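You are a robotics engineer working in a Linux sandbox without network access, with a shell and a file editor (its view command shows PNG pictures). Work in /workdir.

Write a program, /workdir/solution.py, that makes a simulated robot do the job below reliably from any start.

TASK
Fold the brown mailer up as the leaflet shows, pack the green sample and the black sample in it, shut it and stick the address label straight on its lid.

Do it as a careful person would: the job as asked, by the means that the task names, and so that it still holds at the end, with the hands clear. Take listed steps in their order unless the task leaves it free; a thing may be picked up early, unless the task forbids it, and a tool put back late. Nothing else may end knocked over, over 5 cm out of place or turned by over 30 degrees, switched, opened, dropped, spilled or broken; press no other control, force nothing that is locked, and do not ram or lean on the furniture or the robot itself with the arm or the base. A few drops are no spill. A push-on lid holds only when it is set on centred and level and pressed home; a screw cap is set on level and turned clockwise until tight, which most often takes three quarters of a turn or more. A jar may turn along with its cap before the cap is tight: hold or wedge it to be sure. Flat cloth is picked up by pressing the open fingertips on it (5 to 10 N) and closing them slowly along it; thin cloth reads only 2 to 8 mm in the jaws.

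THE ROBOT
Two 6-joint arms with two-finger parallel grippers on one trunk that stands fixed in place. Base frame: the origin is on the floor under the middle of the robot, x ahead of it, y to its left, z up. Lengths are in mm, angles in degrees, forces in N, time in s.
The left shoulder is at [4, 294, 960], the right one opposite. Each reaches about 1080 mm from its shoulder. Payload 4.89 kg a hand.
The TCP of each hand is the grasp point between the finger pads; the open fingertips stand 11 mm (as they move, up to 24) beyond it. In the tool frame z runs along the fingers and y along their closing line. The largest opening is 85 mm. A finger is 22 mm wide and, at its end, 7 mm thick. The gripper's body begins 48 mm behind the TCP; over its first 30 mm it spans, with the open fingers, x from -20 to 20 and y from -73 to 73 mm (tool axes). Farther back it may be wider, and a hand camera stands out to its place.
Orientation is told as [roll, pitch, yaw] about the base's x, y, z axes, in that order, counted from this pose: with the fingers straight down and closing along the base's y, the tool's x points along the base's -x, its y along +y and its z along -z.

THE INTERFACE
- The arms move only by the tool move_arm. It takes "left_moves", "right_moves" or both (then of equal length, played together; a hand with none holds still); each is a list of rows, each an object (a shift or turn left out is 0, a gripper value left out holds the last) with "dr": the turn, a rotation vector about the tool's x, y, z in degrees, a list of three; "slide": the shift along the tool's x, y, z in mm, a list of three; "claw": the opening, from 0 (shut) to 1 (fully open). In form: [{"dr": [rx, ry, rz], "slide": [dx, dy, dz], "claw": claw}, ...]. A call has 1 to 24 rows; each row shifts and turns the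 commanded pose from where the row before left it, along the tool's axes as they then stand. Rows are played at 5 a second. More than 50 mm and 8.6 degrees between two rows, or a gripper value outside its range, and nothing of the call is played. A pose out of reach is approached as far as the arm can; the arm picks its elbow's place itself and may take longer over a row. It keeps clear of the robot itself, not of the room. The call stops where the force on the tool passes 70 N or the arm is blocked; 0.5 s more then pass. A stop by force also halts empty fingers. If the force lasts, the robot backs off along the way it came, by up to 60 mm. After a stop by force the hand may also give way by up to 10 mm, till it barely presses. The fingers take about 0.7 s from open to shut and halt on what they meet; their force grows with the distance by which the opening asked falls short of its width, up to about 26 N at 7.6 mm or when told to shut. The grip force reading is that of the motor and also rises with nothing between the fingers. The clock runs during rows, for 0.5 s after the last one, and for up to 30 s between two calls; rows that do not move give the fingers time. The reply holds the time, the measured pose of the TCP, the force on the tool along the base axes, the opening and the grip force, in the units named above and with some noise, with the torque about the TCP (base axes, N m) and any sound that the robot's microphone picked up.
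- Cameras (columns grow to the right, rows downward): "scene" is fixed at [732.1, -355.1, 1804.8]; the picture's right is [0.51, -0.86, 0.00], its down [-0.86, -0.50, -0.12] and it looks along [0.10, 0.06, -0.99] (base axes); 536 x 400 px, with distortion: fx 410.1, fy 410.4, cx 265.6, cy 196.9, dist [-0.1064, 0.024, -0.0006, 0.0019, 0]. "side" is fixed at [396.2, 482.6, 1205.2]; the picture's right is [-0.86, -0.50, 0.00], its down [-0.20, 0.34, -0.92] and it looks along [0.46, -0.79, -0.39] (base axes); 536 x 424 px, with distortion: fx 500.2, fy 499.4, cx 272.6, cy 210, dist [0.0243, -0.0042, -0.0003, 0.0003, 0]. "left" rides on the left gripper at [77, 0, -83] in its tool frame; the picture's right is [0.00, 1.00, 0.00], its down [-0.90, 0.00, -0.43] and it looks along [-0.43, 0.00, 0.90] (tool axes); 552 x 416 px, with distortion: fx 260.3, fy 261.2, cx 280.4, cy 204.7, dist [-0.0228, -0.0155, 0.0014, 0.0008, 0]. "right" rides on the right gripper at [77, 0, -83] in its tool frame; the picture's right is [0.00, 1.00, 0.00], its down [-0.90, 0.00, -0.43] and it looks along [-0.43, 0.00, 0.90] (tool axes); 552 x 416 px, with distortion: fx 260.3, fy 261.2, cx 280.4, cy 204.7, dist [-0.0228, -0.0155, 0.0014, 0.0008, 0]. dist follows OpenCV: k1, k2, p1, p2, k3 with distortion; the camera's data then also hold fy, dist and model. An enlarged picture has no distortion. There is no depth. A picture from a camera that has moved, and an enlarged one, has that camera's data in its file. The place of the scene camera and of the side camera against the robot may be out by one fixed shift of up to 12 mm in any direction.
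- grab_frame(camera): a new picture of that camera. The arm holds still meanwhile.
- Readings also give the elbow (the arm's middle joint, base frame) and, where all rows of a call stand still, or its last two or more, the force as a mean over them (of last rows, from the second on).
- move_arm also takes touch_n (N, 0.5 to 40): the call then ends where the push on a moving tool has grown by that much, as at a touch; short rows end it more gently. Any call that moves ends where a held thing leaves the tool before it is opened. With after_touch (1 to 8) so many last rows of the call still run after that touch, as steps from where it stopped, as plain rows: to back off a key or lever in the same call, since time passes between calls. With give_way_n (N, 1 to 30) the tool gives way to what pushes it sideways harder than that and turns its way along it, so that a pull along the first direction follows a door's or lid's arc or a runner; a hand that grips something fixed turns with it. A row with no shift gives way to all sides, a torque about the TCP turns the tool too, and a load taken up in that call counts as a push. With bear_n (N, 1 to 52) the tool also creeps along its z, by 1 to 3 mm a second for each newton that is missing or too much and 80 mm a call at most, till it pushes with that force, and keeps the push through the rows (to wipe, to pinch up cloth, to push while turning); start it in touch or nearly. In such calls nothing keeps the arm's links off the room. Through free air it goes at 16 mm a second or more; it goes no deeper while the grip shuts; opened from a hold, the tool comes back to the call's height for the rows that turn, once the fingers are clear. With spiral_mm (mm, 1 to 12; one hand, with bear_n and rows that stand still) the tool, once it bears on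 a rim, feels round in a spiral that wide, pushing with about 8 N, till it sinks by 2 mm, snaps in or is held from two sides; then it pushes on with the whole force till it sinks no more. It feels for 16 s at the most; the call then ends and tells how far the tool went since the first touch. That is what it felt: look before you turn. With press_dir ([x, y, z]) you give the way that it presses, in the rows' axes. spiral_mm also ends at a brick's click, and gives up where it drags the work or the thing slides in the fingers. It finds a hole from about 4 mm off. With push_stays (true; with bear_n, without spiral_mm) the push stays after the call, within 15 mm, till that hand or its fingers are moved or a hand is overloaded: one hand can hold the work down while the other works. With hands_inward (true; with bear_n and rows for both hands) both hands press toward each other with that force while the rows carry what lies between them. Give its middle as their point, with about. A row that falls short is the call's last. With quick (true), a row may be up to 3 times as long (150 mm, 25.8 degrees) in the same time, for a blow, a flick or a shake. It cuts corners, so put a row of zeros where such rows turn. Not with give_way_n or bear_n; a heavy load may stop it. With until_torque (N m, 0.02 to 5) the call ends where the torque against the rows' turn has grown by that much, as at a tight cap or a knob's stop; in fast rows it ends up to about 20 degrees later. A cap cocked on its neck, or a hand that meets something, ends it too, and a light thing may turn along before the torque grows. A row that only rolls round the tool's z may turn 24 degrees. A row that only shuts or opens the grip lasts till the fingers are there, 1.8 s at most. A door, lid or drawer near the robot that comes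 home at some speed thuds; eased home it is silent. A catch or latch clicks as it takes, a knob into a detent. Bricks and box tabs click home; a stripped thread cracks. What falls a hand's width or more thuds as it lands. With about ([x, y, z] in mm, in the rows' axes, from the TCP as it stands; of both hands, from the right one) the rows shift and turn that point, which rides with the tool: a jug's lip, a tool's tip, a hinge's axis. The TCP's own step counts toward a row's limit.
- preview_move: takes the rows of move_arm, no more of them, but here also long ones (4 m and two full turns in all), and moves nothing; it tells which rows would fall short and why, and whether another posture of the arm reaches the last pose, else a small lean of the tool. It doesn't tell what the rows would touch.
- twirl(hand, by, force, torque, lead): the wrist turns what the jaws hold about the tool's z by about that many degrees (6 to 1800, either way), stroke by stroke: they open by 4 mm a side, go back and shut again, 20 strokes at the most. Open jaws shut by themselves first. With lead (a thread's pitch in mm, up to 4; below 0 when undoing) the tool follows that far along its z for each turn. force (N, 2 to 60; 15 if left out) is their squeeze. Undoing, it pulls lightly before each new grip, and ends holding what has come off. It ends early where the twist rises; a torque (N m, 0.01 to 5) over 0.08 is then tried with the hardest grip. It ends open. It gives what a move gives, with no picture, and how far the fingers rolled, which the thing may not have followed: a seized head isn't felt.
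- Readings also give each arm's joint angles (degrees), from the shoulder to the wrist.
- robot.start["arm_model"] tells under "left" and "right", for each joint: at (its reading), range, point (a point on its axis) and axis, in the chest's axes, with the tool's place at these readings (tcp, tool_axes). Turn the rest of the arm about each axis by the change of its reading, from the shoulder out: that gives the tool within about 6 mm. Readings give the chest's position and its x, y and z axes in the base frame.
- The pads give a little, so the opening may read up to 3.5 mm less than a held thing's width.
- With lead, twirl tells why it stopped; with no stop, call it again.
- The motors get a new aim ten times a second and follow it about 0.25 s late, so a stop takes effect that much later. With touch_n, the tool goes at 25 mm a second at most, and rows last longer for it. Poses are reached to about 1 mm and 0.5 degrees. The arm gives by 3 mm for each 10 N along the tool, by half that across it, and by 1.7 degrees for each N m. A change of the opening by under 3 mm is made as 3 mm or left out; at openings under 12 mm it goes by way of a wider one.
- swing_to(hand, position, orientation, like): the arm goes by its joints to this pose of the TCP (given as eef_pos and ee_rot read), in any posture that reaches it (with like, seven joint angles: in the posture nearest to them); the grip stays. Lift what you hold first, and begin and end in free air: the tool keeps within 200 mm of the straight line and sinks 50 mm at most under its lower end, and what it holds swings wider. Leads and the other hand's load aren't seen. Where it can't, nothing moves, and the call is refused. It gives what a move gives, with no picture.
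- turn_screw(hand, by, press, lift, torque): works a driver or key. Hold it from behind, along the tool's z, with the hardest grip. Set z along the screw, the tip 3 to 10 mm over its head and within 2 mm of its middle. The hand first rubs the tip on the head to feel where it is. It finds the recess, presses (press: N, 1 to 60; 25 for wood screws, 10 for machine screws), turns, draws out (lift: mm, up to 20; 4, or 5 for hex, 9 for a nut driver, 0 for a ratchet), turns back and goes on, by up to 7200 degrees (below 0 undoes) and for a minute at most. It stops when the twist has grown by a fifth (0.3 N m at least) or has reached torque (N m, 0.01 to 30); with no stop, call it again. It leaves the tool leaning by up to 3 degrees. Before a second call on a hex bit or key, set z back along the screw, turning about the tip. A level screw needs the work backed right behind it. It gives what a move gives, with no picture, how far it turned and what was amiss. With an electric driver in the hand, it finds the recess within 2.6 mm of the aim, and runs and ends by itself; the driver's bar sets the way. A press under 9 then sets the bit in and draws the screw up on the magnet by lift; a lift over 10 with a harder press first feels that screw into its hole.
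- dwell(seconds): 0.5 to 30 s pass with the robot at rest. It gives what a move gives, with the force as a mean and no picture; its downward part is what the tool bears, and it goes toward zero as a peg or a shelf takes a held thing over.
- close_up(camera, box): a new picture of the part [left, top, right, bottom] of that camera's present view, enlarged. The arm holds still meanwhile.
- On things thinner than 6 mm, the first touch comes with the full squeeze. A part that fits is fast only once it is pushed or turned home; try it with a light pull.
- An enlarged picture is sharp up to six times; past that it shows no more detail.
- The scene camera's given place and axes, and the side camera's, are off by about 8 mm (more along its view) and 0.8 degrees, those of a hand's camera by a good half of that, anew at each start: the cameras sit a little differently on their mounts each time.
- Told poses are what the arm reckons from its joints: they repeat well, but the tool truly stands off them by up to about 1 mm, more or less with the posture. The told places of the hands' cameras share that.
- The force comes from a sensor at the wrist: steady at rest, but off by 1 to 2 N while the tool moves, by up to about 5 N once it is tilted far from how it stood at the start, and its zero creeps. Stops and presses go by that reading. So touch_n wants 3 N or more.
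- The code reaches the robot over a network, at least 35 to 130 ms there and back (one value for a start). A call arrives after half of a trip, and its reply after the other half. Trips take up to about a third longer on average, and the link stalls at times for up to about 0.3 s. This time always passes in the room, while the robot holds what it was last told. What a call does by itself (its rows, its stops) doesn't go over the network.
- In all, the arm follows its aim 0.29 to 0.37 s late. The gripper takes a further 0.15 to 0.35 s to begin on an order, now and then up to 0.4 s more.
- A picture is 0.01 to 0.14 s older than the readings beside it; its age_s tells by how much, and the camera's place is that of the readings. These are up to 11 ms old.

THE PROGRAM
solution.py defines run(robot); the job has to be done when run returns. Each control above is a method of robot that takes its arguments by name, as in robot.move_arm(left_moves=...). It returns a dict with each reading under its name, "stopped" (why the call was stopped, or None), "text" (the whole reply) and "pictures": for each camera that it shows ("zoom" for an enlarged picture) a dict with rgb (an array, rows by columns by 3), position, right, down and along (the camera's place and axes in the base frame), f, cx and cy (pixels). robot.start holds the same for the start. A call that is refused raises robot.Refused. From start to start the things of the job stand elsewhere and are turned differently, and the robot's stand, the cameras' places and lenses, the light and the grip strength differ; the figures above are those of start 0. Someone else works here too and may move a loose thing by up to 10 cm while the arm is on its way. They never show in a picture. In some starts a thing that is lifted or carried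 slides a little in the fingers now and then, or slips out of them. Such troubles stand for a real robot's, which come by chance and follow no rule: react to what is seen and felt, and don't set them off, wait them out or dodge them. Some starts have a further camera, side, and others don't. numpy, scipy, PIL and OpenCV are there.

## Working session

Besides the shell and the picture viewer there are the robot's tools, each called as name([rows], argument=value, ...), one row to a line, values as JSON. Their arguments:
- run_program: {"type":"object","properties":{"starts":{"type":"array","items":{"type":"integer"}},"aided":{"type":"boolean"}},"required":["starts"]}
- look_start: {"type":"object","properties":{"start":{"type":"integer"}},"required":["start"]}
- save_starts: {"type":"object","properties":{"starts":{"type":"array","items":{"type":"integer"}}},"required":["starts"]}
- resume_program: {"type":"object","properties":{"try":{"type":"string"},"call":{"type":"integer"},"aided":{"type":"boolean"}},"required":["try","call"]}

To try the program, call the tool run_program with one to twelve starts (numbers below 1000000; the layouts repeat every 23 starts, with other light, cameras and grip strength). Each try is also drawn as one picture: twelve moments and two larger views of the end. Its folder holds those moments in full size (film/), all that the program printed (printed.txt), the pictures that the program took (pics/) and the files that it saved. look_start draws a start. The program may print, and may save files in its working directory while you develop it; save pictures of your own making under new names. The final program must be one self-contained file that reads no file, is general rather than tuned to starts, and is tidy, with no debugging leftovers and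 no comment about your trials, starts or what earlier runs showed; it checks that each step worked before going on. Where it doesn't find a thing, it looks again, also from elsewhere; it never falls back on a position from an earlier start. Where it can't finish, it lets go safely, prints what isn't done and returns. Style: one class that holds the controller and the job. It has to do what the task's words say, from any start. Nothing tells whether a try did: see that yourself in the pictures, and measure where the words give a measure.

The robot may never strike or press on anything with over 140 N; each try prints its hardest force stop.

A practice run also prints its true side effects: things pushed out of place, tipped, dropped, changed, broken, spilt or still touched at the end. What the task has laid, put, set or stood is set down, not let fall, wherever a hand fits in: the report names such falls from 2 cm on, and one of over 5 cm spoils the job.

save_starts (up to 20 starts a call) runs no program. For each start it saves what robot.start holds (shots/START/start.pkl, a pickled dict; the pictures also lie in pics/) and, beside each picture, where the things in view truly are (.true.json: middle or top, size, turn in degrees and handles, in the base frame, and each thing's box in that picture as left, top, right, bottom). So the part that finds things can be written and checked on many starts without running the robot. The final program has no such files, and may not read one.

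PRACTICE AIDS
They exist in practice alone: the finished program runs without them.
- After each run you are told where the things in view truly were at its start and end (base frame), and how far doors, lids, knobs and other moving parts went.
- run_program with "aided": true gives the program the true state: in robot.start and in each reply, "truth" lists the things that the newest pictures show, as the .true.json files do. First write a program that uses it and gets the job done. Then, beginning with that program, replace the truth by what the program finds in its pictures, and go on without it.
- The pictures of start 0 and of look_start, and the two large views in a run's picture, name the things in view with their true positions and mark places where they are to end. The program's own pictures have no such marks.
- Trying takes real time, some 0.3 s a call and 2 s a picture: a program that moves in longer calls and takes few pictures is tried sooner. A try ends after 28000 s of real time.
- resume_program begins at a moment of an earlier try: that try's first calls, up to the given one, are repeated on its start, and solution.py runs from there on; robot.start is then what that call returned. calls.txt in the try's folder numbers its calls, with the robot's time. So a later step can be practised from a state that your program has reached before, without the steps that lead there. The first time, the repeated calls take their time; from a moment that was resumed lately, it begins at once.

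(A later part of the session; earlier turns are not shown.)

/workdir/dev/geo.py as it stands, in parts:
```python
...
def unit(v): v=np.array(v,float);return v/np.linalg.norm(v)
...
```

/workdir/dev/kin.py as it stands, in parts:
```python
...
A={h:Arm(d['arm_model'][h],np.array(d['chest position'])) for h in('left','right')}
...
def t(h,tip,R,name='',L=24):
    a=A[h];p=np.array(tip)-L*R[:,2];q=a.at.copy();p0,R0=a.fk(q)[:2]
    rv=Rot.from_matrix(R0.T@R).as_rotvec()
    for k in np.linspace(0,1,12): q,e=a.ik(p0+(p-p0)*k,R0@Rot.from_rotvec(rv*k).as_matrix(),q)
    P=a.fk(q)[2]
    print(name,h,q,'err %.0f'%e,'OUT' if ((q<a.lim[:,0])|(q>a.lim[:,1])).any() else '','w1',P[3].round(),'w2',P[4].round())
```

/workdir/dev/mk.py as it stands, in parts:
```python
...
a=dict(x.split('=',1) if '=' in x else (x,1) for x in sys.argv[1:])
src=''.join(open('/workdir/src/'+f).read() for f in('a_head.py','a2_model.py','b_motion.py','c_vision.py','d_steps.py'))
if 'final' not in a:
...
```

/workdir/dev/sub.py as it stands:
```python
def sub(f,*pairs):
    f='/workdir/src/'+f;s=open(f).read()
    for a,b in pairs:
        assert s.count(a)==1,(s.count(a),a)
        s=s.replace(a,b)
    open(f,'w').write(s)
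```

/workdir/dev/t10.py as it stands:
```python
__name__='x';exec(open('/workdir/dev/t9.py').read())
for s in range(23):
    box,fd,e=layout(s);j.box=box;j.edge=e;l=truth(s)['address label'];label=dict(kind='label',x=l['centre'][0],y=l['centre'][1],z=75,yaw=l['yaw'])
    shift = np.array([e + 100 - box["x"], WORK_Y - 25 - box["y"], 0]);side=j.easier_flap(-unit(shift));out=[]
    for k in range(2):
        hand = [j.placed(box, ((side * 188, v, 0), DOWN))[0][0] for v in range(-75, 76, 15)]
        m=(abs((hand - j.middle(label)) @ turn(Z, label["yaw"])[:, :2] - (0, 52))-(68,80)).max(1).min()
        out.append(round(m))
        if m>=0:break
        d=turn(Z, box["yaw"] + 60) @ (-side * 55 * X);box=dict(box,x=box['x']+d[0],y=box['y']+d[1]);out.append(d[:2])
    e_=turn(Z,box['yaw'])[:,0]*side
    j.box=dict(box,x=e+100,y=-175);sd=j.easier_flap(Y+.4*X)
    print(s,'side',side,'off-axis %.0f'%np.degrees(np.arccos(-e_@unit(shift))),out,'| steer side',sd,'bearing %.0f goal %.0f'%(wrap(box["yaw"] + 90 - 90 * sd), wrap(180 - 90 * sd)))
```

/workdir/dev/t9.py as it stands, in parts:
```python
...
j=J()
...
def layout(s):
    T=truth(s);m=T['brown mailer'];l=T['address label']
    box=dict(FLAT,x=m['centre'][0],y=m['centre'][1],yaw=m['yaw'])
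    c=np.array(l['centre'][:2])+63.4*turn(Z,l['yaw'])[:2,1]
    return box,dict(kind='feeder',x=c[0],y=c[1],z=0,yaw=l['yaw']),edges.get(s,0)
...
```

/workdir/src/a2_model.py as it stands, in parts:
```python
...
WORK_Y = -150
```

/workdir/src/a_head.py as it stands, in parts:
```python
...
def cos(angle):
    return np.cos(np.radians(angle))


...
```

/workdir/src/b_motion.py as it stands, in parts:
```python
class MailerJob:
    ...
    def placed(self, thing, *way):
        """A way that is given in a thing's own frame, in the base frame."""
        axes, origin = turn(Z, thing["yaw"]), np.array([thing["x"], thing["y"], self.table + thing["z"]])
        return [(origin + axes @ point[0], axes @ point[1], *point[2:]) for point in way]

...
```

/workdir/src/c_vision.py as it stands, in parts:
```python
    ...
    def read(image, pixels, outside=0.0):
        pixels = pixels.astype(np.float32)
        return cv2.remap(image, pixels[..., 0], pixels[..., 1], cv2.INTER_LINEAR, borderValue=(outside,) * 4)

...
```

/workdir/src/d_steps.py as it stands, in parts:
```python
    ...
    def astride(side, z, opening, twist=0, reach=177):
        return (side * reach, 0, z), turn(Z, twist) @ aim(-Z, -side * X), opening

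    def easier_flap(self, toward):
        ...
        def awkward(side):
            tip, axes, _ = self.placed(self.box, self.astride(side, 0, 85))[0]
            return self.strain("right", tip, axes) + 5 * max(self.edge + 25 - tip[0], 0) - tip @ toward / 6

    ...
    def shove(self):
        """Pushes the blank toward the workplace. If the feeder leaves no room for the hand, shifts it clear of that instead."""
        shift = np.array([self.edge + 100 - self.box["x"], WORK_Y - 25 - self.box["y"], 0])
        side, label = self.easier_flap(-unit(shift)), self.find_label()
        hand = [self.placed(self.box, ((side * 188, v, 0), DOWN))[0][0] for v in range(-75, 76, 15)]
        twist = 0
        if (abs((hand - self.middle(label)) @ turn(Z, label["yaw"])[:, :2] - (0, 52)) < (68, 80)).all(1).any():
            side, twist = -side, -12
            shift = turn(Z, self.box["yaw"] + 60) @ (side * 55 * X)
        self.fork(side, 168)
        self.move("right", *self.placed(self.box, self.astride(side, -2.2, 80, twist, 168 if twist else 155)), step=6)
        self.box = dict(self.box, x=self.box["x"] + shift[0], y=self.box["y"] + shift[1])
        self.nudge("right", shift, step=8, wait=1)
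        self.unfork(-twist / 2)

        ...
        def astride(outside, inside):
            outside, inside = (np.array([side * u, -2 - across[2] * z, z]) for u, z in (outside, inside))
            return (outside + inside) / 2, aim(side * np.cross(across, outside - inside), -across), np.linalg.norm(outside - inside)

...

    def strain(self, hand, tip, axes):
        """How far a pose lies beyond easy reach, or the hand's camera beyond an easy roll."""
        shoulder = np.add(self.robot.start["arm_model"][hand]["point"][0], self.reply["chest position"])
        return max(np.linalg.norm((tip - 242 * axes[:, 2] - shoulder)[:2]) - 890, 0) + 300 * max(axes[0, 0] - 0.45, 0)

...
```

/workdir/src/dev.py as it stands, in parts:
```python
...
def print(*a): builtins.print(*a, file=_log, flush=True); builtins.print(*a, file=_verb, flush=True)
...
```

```bash
cd /workdir && cat dev/t9.py dev/kin.py && python3 dev/t10.py; cat src/a2_model.py
```

```text
exec(open('/workdir/dev/off.py').read())
import re
j=J()
def truth(s):
    f=glob.glob('/workdir/shots/%d/pics/*scene.true.json'%s)[0]
    T=json.load(open(f));T=T['things'] if isinstance(T,dict) else T
    return {x['name']:x for x in T}
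edges={}
for f in glob.glob('runs/0[456]*/log.txt'):
    m=re.findall(r'edge (\d+)',open(f).read())
    if m and int(m[-1])>0: edges[int(f.split('start')[1].split('/')[0])%23]=int(m[-1])
def layout(s):
    T=truth(s);m=T['brown mailer'];l=T['address label']
    box=dict(FLAT,x=m['centre'][0],y=m['centre'][1],yaw=m['yaw'])
    c=np.array(l['centre'][:2])+63.4*turn(Z,l['yaw'])[:2,1]
    return box,dict(kind='feeder',x=c[0],y=c[1],z=0,yaw=l['yaw']),edges.get(s,0)
def dist(P,fd,lab=True):
    q=(P[:,:2]-(fd['x'],fd['y']))@turn(Z,fd['yaw'])[:2,:2]
    def d(cx,cy,hx,hy): 
        a=abs(q-(cx,cy))-(hx,hy); return (np.linalg.norm(np.maximum(a,0),axis=1)+np.minimum(a.max(1),0)).min()
    return min(d(0,0,60,59),d(0,-63.4,42.5,20) if lab else 1e9)
if __name__=='__main__':
  ims=[]
  for s in range(23):
    box,fd,e=layout(s)
    side=min((1,-1),key=lambda sd:j.placed(box,((sd*177,0,0),DOWN))[0][0][1])
    P=np.array([j.placed(box,((side*(168+a),b,0),DOWN))[0][0] for a in(-20,0,20) for b in np.linspace(-73,73,15)])
    tip=j.placed(box,((side*168,0,0),DOWN))[0][0]
    print(s,'edge',e,'yaw %.0f'%box['yaw'],'depth %.0f'%(box['x']-e),'y',box['y'],'tip',tip[:2],'tip depth %.0f'%(tip[0]-e),'hand-feeder %.0f'%dist(P,fd),'blank-feeder %.0f'%dist(j.rim_points(box)[:,0],fd,False))
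    im=np.full((330,220,3),255,np.uint8);px=lambda p:np.c_[(p[:,0]-520)*.35,(200-p[:,1])*.33].astype(np.int32)
    for sol in j.solids(box): cv2.fillConvexPoly(im,cv2.convexHull(px(sol)),(90,140,190))
    cv2.fillConvexPoly(im,cv2.convexHull(px(j.solids(fd)[0])),(60,60,60));cv2.polylines(im,[cv2.convexHull(px(P))],True,(0,0,255))
    cv2.polylines(im,[px(np.array([[e,200],[e,-800]]))],False,(255,0,0));cv2.putText(im,str(s),(5,20),0,.6,(0,0,0));ims.append(im[40:,:200])
  tile(ims,8)
import os;os.chdir('/tmp')
exec(open('/workdir/dev/base.py').read());print=builtins.print
d=pickle.load(open('/workdir/shots/19/start.pkl','rb'))
A={h:Arm(d['arm_model'][h],np.array(d['chest position'])) for h in('left','right')}
X_,Y_,Z_=np.eye(3)
def t(h,tip,R,name='',L=24):
    a=A[h];p=np.array(tip)-L*R[:,2];q=a.at.copy();p0,R0=a.fk(q)[:2]
    rv=Rot.from_matrix(R0.T@R).as_rotvec()
    for k in np.linspace(0,1,12): q,e=a.ik(p0+(p-p0)*k,R0@Rot.from_rotvec(rv*k).as_matrix(),q)
    P=a.fk(q)[2]
    print(name,h,q,'err %.0f'%e,'OUT' if ((q<a.lim[:,0])|(q>a.lim[:,1])).any() else '','w1',P[3].round(),'w2',P[4].round())
0 side 1 off-axis 5 [119] | steer side -1 bearing 85 goal -90
1 side -1 off-axis 45 [24] | steer side 1 bearing 65 goal 90
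2 side -1 off-axis 30 [90] | steer side -1 bearing -42 goal -90
3 side 1 off-axis 7 [-23, array([-48.6,  25.8]), 25] | steer side -1 bearing 92 goal -90
4 side -1 off-axis 31 [4] | steer side 1 bearing 80 goal 90
5 side 1 off-axis 5 [41] | steer side -1 bearing 88 goal -90
6 side 1 off-axis 67 [159] | steer side 1 bearing 1 goal 90
7 side -1 off-axis 41 [156] | steer side 1 bearing 94 goal 90
8 side 1 off-axis 1 [-25, array([-49.8,  23.2]), 11] | steer side -1 bearing 95 goal -90
9 side 1 off-axis 48 [76] | steer side -1 bearing 74 goal -90
10 side 1 off-axis 17 [56] | steer side -1 bearing 77 goal -90
11 side 1 off-axis 15 [61] | steer side -1 bearing 98 goal -90
12 side -1 off-axis 123 [288] | steer side -1 bearing 56 goal -90
13 side -1 off-axis 128 [271] | steer side -1 bearing 52 goal -90
14 side 1 off-axis 48 [68] | steer side -1 bearing 62 goal -90
15 side 1 off-axis 16 [28] | steer side -1 bearing 79 goal -90
16 side 1 off-axis 7 [20] | steer side -1 bearing 80 goal -90
17 side 1 off-axis 32 [75] | steer side -1 bearing 69 goal -90
18 side 1 off-axis 6 [12] | steer side -1 bearing 82 goal -90
19 side -1 off-axis 38 [34] | steer side 1 bearing 67 goal 90
20 side 1 off-axis 22 [101] | steer side -1 bearing 77 goal -90
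21 side 1 off-axis 14 [2] | steer side -1 bearing 108 goal -90
22 side 1 off-axis 47 [126] | steer side -1 bearing 67 goal -90

def strip(half, near, far):
    return [(-half, near), (half, near), (half, far), (-half, far)]


def die_cut():
    """The blank: for each panel its parent, the point and axis of its hinge, and its outline."""
    tuck = [(68.5, 180.1), (68.5, 216), (64, 227), (55, 233), (45, 234.5)]
    ear = [(79.9, 45), (118, 45), (118, 83.5), (94, 98.7), (79.9, 99)]
    wing = [(72, 104), (91, 108), (108, 120), (122.7, 137), (122.7, 157), (72, 175)]
    panels = {
        "floor": (None, None, None, strip(83.3, -41.5, 41.5)),
        "front wall": ("floor", -41.5 * Y, -X, strip(79.9, -100.7, -41.5)),
        "back wall": ("floor", 41.5 * Y, X, strip(79.9, 41.5, 100.6)),
        "lid": ("back wall", 100.6 * Y, X, strip(73, 100.6, 180.1)),
        "tuck flap": ("lid", 180.1 * Y, X, tuck + [(-u, v) for u, v in tuck[::-1]]),
    }
    for side, name in HAND.items():
        for panel, parent, hinge, outline in (
                ("front ear", "front wall", 79.9, [(u, -v) for u, v in ear]),
                ("back ear", "back wall", 79.9, ear),
                ("lid wing", "lid", 72, wing),
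                ("outer wall", "floor", 83.3, [(83.3, -43.2), (142.4, -43.2), (142.4, 43.2), (83.3, 43.2)]),
                ("wall top", name + " outer wall", 142.4, [(142.4, -40), (149.1, -40), (149.1, 40), (142.4, 40)]),
                ("inner wall", name + " wall top", 149.1, [(149.1, -39.2), (207, -36.2), (207, 36.2), (149.1, 39.2)])):
            panels[f"{name} {panel}"] = (parent, side * hinge * X, -side * Y, [(side * u, v) for u, v in outline])
    return panels


def slab(length, width):
    return {"floor": (None, None, None, strip(length / 2, -width / 2, width / 2))}


def rim(outline):
    """A convex outline's corners; and points along it with the direction there and the way outward."""
    corners = np.c_[np.array(outline, float), np.zeros(len(outline))]
    points = []
    for a, b in zip(corners, np.roll(corners, -1, 0)):
        along = unit(b - a)
        outward = np.cross(along, Z) * np.sign(np.cross(along, Z) @ (a - corners.mean(0)))
        count = int(np.linalg.norm(b - a) / 5)
        points += [(a + (b - a) * (i + 1) / (count + 1), along, outward) for i in range(count)]
    return corners, np.array(points)


SAMPLES = ("green sample", "black sample")
PANELS = {"mailer": die_cut(), "label": slab(85, 40), "feeder": slab(119, 119), **{kind: slab(80, 54) for kind in SAMPLES}}
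THICKNESS = {"mailer": 2.9, "label": 0.2, "feeder": 75.0, **{kind: 17.0 for kind in SAMPLES}}
RIMS = {kind: {name: rim(panel[3]) for name, panel in panels.items()} for kind, panels in PANELS.items()}
HINGES = list(PANELS["mailer"])[1:]
POSE = {"x": 15, "y": 15, "yaw": 5}
FEEDER_HEIGHT = 75.7
WORK_Y = -150
```

```bash
cd /workdir && cat > dev/t11.py <<'E'
__name__='x';exec(open('/workdir/dev/t9.py').read())
exec(open('/workdir/dev/kin.py').read())
import os;os.chdir('/workdir')
for s in range(23):
    box,fd,e=layout(s);j.box=box;j.edge=e
    shift = np.array([e + 100 - box["x"], WORK_Y - 25 - box["y"], 0])
    o=[]
    for side in(1,-1):
        tip,axes,_=j.placed(box,j.astride(side,0,85))[0]
        o.append('side %d strain %.0f edge %.0f dir %.0f camx %.2f'%(side,j.strain('right',tip,axes),5*max(e+25-tip[0],0),tip@unit(shift)/6,axes[0,0]))
    print(s,'yaw %.0f'%box['yaw'],'depth %.0f y %.0f'%(box['x']-e,box['y']),o)
    if s in(12,13,9,14,22):
        tip,axes,_=j.placed(box,j.astride(1,0,85))[0]; t('right',tip,axes,'  ',11)
        tip,axes,_=j.placed(dict(box,x=e+100,y=-175),j.astride(1,0,85,0,155))[0]; t('right',tip,axes,'  ',11); print('   end tip depth',tip[0]-e)
print(A['right'].lim)
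E
python3 dev/t11.py
```

```text
0 yaw -95 depth 83 y -270 ['side 1 strain 0 edge 0 dir -52 camx 0.09', 'side -1 strain 0 edge 0 dir 7 camx -0.09']
1 yaw 65 depth 176 y -383 ['side 1 strain 0 edge 0 dir -83 camx -0.42', 'side -1 strain 0 edge 0 dir -125 camx 0.42']
2 yaw 138 depth 160 y -356 ['side 1 strain 88 edge 0 dir -70 camx 0.74', 'side -1 strain 0 edge 0 dir -122 camx -0.74']
3 yaw -88 depth 142 y -434 ['side 1 strain 0 edge 0 dir -120 camx -0.03', 'side -1 strain 0 edge 0 dir -62 camx 0.03']
4 yaw 80 depth 187 y -401 ['side 1 strain 0 edge 0 dir -87 camx -0.17', 'side -1 strain 0 edge 0 dir -137 camx 0.17']
5 yaw -92 depth 108 y -347 ['side 1 strain 0 edge 0 dir -93 camx 0.03', 'side -1 strain 0 edge 0 dir -34 camx -0.03']
6 yaw 1 depth 165 y -319 ['side 1 strain 0 edge 0 dir -112 camx -1.00', 'side -1 strain 165 edge 185 dir -89 camx 1.00']
7 yaw 94 depth 169 y -244 ['side 1 strain 0 edge 0 dir -97 camx 0.07', 'side -1 strain 0 edge 0 dir -141 camx -0.07']
8 yaw -85 depth 118 y -356 ['side 1 strain 0 edge 0 dir -100 camx -0.09', 'side -1 strain 0 edge 0 dir -41 camx 0.09']
9 yaw -106 depth 162 y -276 ['side 1 strain 0 edge 0 dir -125 camx 0.28', 'side -1 strain 0 edge 0 dir -86 camx -0.28']
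   right [-14.2  41.4  97.7 139.   90.   91.8] err 0  w1 [ 583. -545.  983.] w2 [ 614. -422.  983.]
   right [ -3.7  37.1 106.7 143.8  90.  102.3] err 0  w1 [ 547. -444.  983.] w2 [ 556. -318.  983.]
   end tip depth 57.27620984836517
10 yaw -103 depth 120 y -495 ['side 1 strain 0 edge 0 dir -118 camx 0.22', 'side -1 strain 0 edge 0 dir -62 camx -0.22']
11 yaw -82 depth 156 y -308 ['side 1 strain 0 edge 0 dir -125 camx -0.14', 'side -1 strain 0 edge 0 dir -68 camx 0.14']
12 yaw -124 depth 161 y -317 ['side 1 strain 33 edge 0 dir -114 camx 0.56', 'side -1 strain 0 edge 0 dir -83 camx -0.56']
   right [-17.   36.9 106.9 143.9  90.  107. ] err 0  w1 [ 527. -556.  983.] w2 [ 564. -435.  983.]
   right [ -1.8  33.8 113.7 147.4  90.  122.2] err 0  w1 [ 507. -427.  983.] w2 [ 511. -300.  983.]
   end tip depth 13.325099962034301
13 yaw -128 depth 158 y -414 ['side 1 strain 50 edge 0 dir -117 camx 0.62', 'side -1 strain 0 edge 0 dir -80 camx -0.62']
   right [-23.7  41.4  97.7 139.   90.  104.3] err 0  w1 [ 556. -630.  983.] w2 [ 607. -513.  983.]
   right [ -1.1  37.3 106.1 143.4  90.  126.9] err 0  w1 [ 551. -422.  983.] w2 [ 554. -295.  983.]
   end tip depth 4.572471324523008
14 yaw -118 depth 171 y -366 ['side 1 strain 6 edge 0 dir -121 camx 0.47', 'side -1 strain 0 edge 0 dir -82 camx -0.47']
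   right [-21.5  39.8 101.  140.8  90.   96.5] err 0  w1 [ 546. -604.  983.] w2 [ 593. -486.  983.]
   right [ -2.6  34.7 111.6 146.3  90.  115.4] err 0  w1 [ 520. -434.  983.] w2 [ 525. -307.  983.]
   end tip depth 27.231907768186943
15 yaw -101 depth 125 y -459 ['side 1 strain 0 edge 0 dir -115 camx 0.19', 'side -1 strain 0 edge 0 dir -58 camx -0.19']
16 yaw -100 depth 85 y -422 ['side 1 strain 0 edge 0 dir -93 camx 0.17', 'side -1 strain 0 edge 0 dir -34 camx -0.17']
17 yaw -111 depth 139 y -375 ['side 1 strain 0 edge 0 dir -110 camx 0.36', 'side -1 strain 0 edge 0 dir -60 camx -0.36']
18 yaw -98 depth 93 y -381 ['side 1 strain 0 edge 0 dir -89 camx 0.14', 'side -1 strain 0 edge 0 dir -30 camx -0.14']
19 yaw 67 depth 133 y -298 ['side 1 strain 0 edge 0 dir -56 camx -0.39', 'side -1 strain 0 edge 0 dir -103 camx 0.39']
20 yaw -103 depth 121 y -304 ['side 1 strain 0 edge 0 dir -97 camx 0.22', 'side -1 strain 0 edge 0 dir -42 camx -0.22']
21 yaw -72 depth 109 y -318 ['side 1 strain 0 edge 0 dir -89 camx -0.31', 'side -1 strain 0 edge 0 dir -32 camx 0.31']
22 yaw -113 depth 159 y -310 ['side 1 strain 0 edge 0 dir -118 camx 0.39', 'side -1 strain 0 edge 0 dir -78 camx -0.39']
   right [-17.1  39.4 101.8 141.2  90.   95.9] err 0  w1 [ 555. -565.  983.] w2 [ 592. -444.  983.]
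   right [ -3.2  35.7 109.6 145.3  90.  109.9] err 0  w1 [ 531. -439.  983.] w2 [ 538. -312.  983.]
   end tip depth 39.436675084162516
[[-170.  170.]
 [ -95.  112.]
 [   2.  164.]
 [ -66.  273.]
 [-170.  170.]
 [-175.  175.]]
```

```bash
cd /workdir && cat dev/sub.py && python3 - <<'E'
exec(open('dev/sub.py').read())
sub('d_steps.py',
('''return self.strain("right", tip, axes) + 5 * max''','''return self.strain("right", tip, axes, 0.8) + 5 * max'''),
('''    def strain(self, hand, tip, axes):''','''    def strain(self, hand, tip, axes, roll=0.45):'''),
('''300 * max(axes[0, 0] - 0.45, 0)''','''300 * max(axes[0, 0] - roll, 0)'''),
('''        hand = [self.placed(self.box, ((side * 188''','''        shift[0] += max(-45 - 155 * side * cos(self.box["yaw"]), 0)
        hand = [self.placed(self.box, ((side * 188'''),
)
E
python3 dev/t10.py; python3 dev/mk.py stop="back wall"; cat src/dev.py; cat dev/mk.py; cat dev/S.sh
```

```text
def sub(f,*pairs):
    f='/workdir/src/'+f;s=open(f).read()
    for a,b in pairs:
        assert s.count(a)==1,(s.count(a),a)
        s=s.replace(a,b)
    open(f,'w').write(s)
0 side 1 off-axis 5 [119] | steer side -1 bearing 85 goal -90
1 side -1 off-axis 45 [24] | steer side 1 bearing 65 goal 90
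2 side -1 off-axis 30 [90] | steer side -1 bearing -42 goal -90
3 side 1 off-axis 7 [-23, array([-48.6,  25.8]), 25] | steer side -1 bearing 92 goal -90
4 side -1 off-axis 31 [4] | steer side 1 bearing 80 goal 90
5 side 1 off-axis 5 [41] | steer side -1 bearing 88 goal -90
6 side 1 off-axis 67 [159] | steer side 1 bearing 1 goal 90
7 side -1 off-axis 41 [156] | steer side 1 bearing 94 goal 90
8 side 1 off-axis 1 [-25, array([-49.8,  23.2]), 11] | steer side -1 bearing 95 goal -90
9 side 1 off-axis 48 [76] | steer side -1 bearing 74 goal -90
10 side 1 off-axis 17 [56] | steer side -1 bearing 77 goal -90
11 side 1 off-axis 15 [61] | steer side -1 bearing 98 goal -90
12 side 1 off-axis 57 [135] | steer side -1 bearing 56 goal -90
13 side 1 off-axis 52 [90] | steer side -1 bearing 52 goal -90
14 side 1 off-axis 48 [68] | steer side -1 bearing 62 goal -90
15 side 1 off-axis 16 [28] | steer side -1 bearing 79 goal -90
16 side 1 off-axis 7 [20] | steer side -1 bearing 80 goal -90
17 side 1 off-axis 32 [75] | steer side -1 bearing 69 goal -90
18 side 1 off-axis 6 [12] | steer side -1 bearing 82 goal -90
19 side -1 off-axis 38 [34] | steer side 1 bearing 67 goal 90
20 side 1 off-axis 22 [101] | steer side -1 bearing 77 goal -90
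21 side 1 off-axis 14 [2] | steer side -1 bearing 108 goal -90
22 side 1 off-axis 47 [126] | steer side -1 bearing 67 goal -90


# ================= development only =================
import builtins, pickle, os, traceback
_log = open('log.txt', 'w')
np.set_printoptions(precision=1, suppress=True, linewidth=200)
_verb = open('verb.txt', 'w')
def print(*a): builtins.print(*a, file=_log, flush=True); builtins.print(*a, file=_verb, flush=True)
def short(k): return ''.join(w[0] for w in k.split()).upper() + ('t' if k.endswith('top') else '')
class Dev(MailerJob):
    def __init__(s, robot):
        s.over = False; s.truth = {}; s.seen = {}; s.n = 0; s.kept = []; s.fresh = {}
        global RESUME
        if RESUMES:
            RESUME = min(RESUMES, key=lambda r: abs(r['t'] - robot.start['t']))
            pics = {c: robot.grab_frame(camera=c)['pictures'][c] for c in ('scene', 'left', 'right')}
            s.n = RESUME['n'] + 3
            rep = robot.dwell(seconds=.5); s.n += 1
            robot.start.update({k: v for k, v in rep.items() if k != 'pictures'}); robot.start['pictures'] = pics; robot.start.setdefault('arm_model', RESUME['arm_model'])
        super().__init__(robot); s.take(robot.start)
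        if RESUME:
            for k in ('box', 'shape', 'table', 'edge', 'mount', 'grey', 'opening'): setattr(s, k, RESUME[k])
    def take(s, rep):
        if rep.get('truth'):
            t = rep['truth']; t = t['things'] if isinstance(t, dict) else t
            s.seen = {x['name'].replace('brown mailer ', ''): x for x in t}; s.truth.update(s.seen); s.fresh.update(s.seen)
    def call(s, control, **k):
        rep = super().call(control, **k); s.take(rep); s.n += 1
        extra = [l for l in rep['text'].split('\n') if l and not l.startswith(('t:', 'left_', 'right_', 'chest', 'truth', 'stopped:')) and 'joints allow' not in l and 'as much as was asked' not in l]
        if extra and control != 'close_up': print('    #%d text:' % s.n, ' | '.join(extra)[:170])
        if control == 'move_arm':
            f = {h[0]: s.force(h).round().tolist() for h in HAND.values() if h + '_moves' in k}
            builtins.print('    #%d' % s.n, f, [s.gap(h) for h in HAND.values()], s.tr(), file=_verb, flush=True)
        return rep
    def tr(s):
        m = s.truth.get('brown mailer')
        if not m: return ''
        return '[%d %d %d y%d t%d] ' % (*m['centre'], m['yaw'], m['tilt']) + ' '.join('%s=%.0f' % (short(k), v['now']) for k, v in sorted(s.seen.items()) if 'now' in v and abs(v['now']) > 3)
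    def picture(s, camera, points=None):
        v = super().picture(camera, points); s.kept.append({k: v[k] for k in ('camera', 'rgb', 'f', 'centre', 'position', 'robot', 'axes')}); s.kept[-1]['n'] = s.n; return v
    def state(s): return dict(n=s.n, t=s.reply['t'], box=dict(s.box), shape=dict(s.shape), table=s.table, edge=s.edge, mount=dict(s.mount), grey=dict(s.grey), opening=dict(s.opening), arm_model=s.robot.start['arm_model'])
    def keep(s, tag, st, **more):
        os.makedirs('v', exist_ok=True)
        pickle.dump(dict(views=s.kept, state=st, after=s.state(), truth=dict(s.truth), **more), open('v/%04d_%s.pkl' % (s.n, tag), 'wb')); s.kept = []
    def err(s, t, name):
        m = s.truth.get(name)
        return 'err(%.1f %.1f %.1f)' % (t['x'] - m['centre'][0], t['y'] - m['centre'][1], wrap(t['yaw'] - m['yaw'], 180)) if m else ''
    def match(s, views, thing, within=2.0):
        s.last_match = super().match(views, thing, within); return s.last_match
    def locate(s, doubts=()):
        s.stand_aside(); s.kept = []; s.fresh = {}; st = s.state()
        try: super().locate(doubts)
        finally:
            b = s.box; s.keep('locate', st, doubts=dict(doubts))
            tt = lambda k: s.fresh.get(k, {}).get('now')
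            print('  #%d t%.0f locate' % (s.n, s.reply['t']), 'd%.0f y%.0f yaw%.1f' % (b['x'] - s.edge, b['y'], wrap(b['yaw'])), s.err(b, 'brown mailer'), 'm%.2f' % s.last_match,
                  ' '.join('%s=%.0f' % (short(k), b[k]) + ('/%.0f' % tt(k) if tt(k) is not None else '') for k in HINGES if k in doubts or k in('back wall','front wall') or (tt(k) is not None and abs(tt(k) - b[k]) > 6)))
    def confirm(s):
        s.kept = []; st = s.state()
        try: super().confirm()
        except RuntimeError: print('  #%d confirm FAILED m%.2f' % (s.n, s.last_match), s.err(s.box, 'brown mailer')); s.keep('confirm', st); raise
        if s.last_match < .65: print('  #%d confirm m%.2f' % (s.n, s.last_match), s.err(s.box, 'brown mailer')); s.keep('confirm', st)
    def calibrate(s):
        s.kept = []; st = s.state()
        try: super().calibrate()
        finally: print('  #%d calibrate' % s.n, s.err(s.box, 'brown mailer'), 'm%.2f table %.1f edge %.0f' % (s.last_match, s.table, s.edge)); s.keep('cal', st)
    def pick(s, hand, sample, axes, width):
        s.kept = []; st = s.state()
        try: r = super().pick(hand, sample, axes, width)
        except RuntimeError: print('  #%d pick FAILED m%.2f' % (s.n, s.last_match), s.err(sample, sample['kind'])); s.keep('pick', st, sample=sample); raise
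        print('  #%d pick' % s.n, hand, sample['kind'], 'at %.0f %.0f' % (r['x'], r['y']), 'tilt %.0f' % np.degrees(np.arccos(-axes[2, 2])), s.err(r, sample['kind']), 'gap', s.gap(hand)); return r
    def find(s, guess, *a):
        s.kept = []; st = s.state()
        try: return super().find(guess, *a)
        except RuntimeError: print('  #%d find FAILED %s m%.2f' % (s.n, guess['kind'], s.last_match)); s.keep('find', st, guess=guess); raise
    def fit(s, views, thing, *a, **k):
        r = super().fit(views, thing, *a, **k)
        if thing['kind'] == 'label' and 'pitch' in thing:
            print('  #%d hanging label' % s.n, s.err(r, 'address label'), 'twist %.1f pitch %.0f m%.2f' % (wrap(r['yaw'] - s.box['yaw'], 180), r['pitch'], MailerJob.match(s, views, r))); s.keep('label', s.state(), label=r)
        return r
    def label_on_lid(s):
        r = super().label_on_lid()
        if r: print('  #%d LABEL at u,v' % s.n, (turn(Z, -s.box['yaw']) @ (s.middle(r) - s.middle(s.box)))[:2], 'skew %.1f' % wrap(r['yaw'] - s.box['yaw'], 180))
        return r
    def steps(s):
        skip = bool(RESUME)
        for name, step in super().steps():
            if skip and name != RESUME['step']:
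                keep = dict(s.shape); continue
            if skip: s.shape = dict(RESUME['shape'])
            skip = False
            if name == STOP or s.over: return
            pickle.dump(dict(s.state(), step=name), open('state_%s.pkl' % name.replace(' ', '_'), 'wb'))
            print('== #%d t%.0f %s' % (s.n, s.reply['t'], name)); s.kept = []
            def guarded(step=step):
                try: step()
                except BaseException: s.over = True; raise
            yield name, guarded
def run(robot):
    try: Dev(robot).work()
    except Exception: print(traceback.format_exc())
"""mk.py [final] | [stop=STEP] [v=N] [from=RUN:STEP]"""
import sys,pickle,base64,glob
a=dict(x.split('=',1) if '=' in x else (x,1) for x in sys.argv[1:])
src=''.join(open('/workdir/src/'+f).read() for f in('a_head.py','a2_model.py','b_motion.py','c_vision.py','d_steps.py'))
if 'final' not in a:
    src+=open('/workdir/src/dev.py').read()+'STOP=%r\nVERBOSE=%d\n'%(a.get('stop'),int(a.get('v',0)))
    L=[]
    if 'from' in a:
        rs,st=a['from'].split(':')
        for r in rs.split(','):
            d=glob.glob('/workdir/runs/'+r+'*')[0];S=pickle.load(open(d+'/state_%s.pkl'%st.replace(' ','_'),'rb'))
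            S['t']=float([l.split()[1] for l in open(d+'/calls.txt') if l.split()[0]==str(S['n'])][0]);L.append(S);print('resume',d.split('/')[-1],'call',S['n'],'t',S['t'])
    src+='import base64\nRESUME=None\nRESUMES=pickle.loads(base64.b64decode(%r))\n'%base64.b64encode(pickle.dumps(L))
    if 'x' in a: src+=open('/workdir/src/x.py').read()
open('/workdir/solution.py','w').write(src);compile(src,'s','exec')
#!/bin/bash
# S.sh [run prefix] : only the notable lines of a run's logs
cd /workdir; n=${1:-$(ls runs | tail -1 | cut -c1-3)}
for d in runs/$n*; do echo "## $d $(tail -1 $d/calls.txt)"; grep -v "^==\|left the tool\|heard: click\| locate d\| pick left\| pick right\| calibrate " $d/log.txt | cut -c1-140 | head -${2:-14}; awk '/^==/{if(n>k)print "   retried:",s,n; s=$0; n=0; k=(/lay the|front wall|right ears|right inner/)?2:1}/ locate d/{n++}' $d/log.txt; done; date +%T
```

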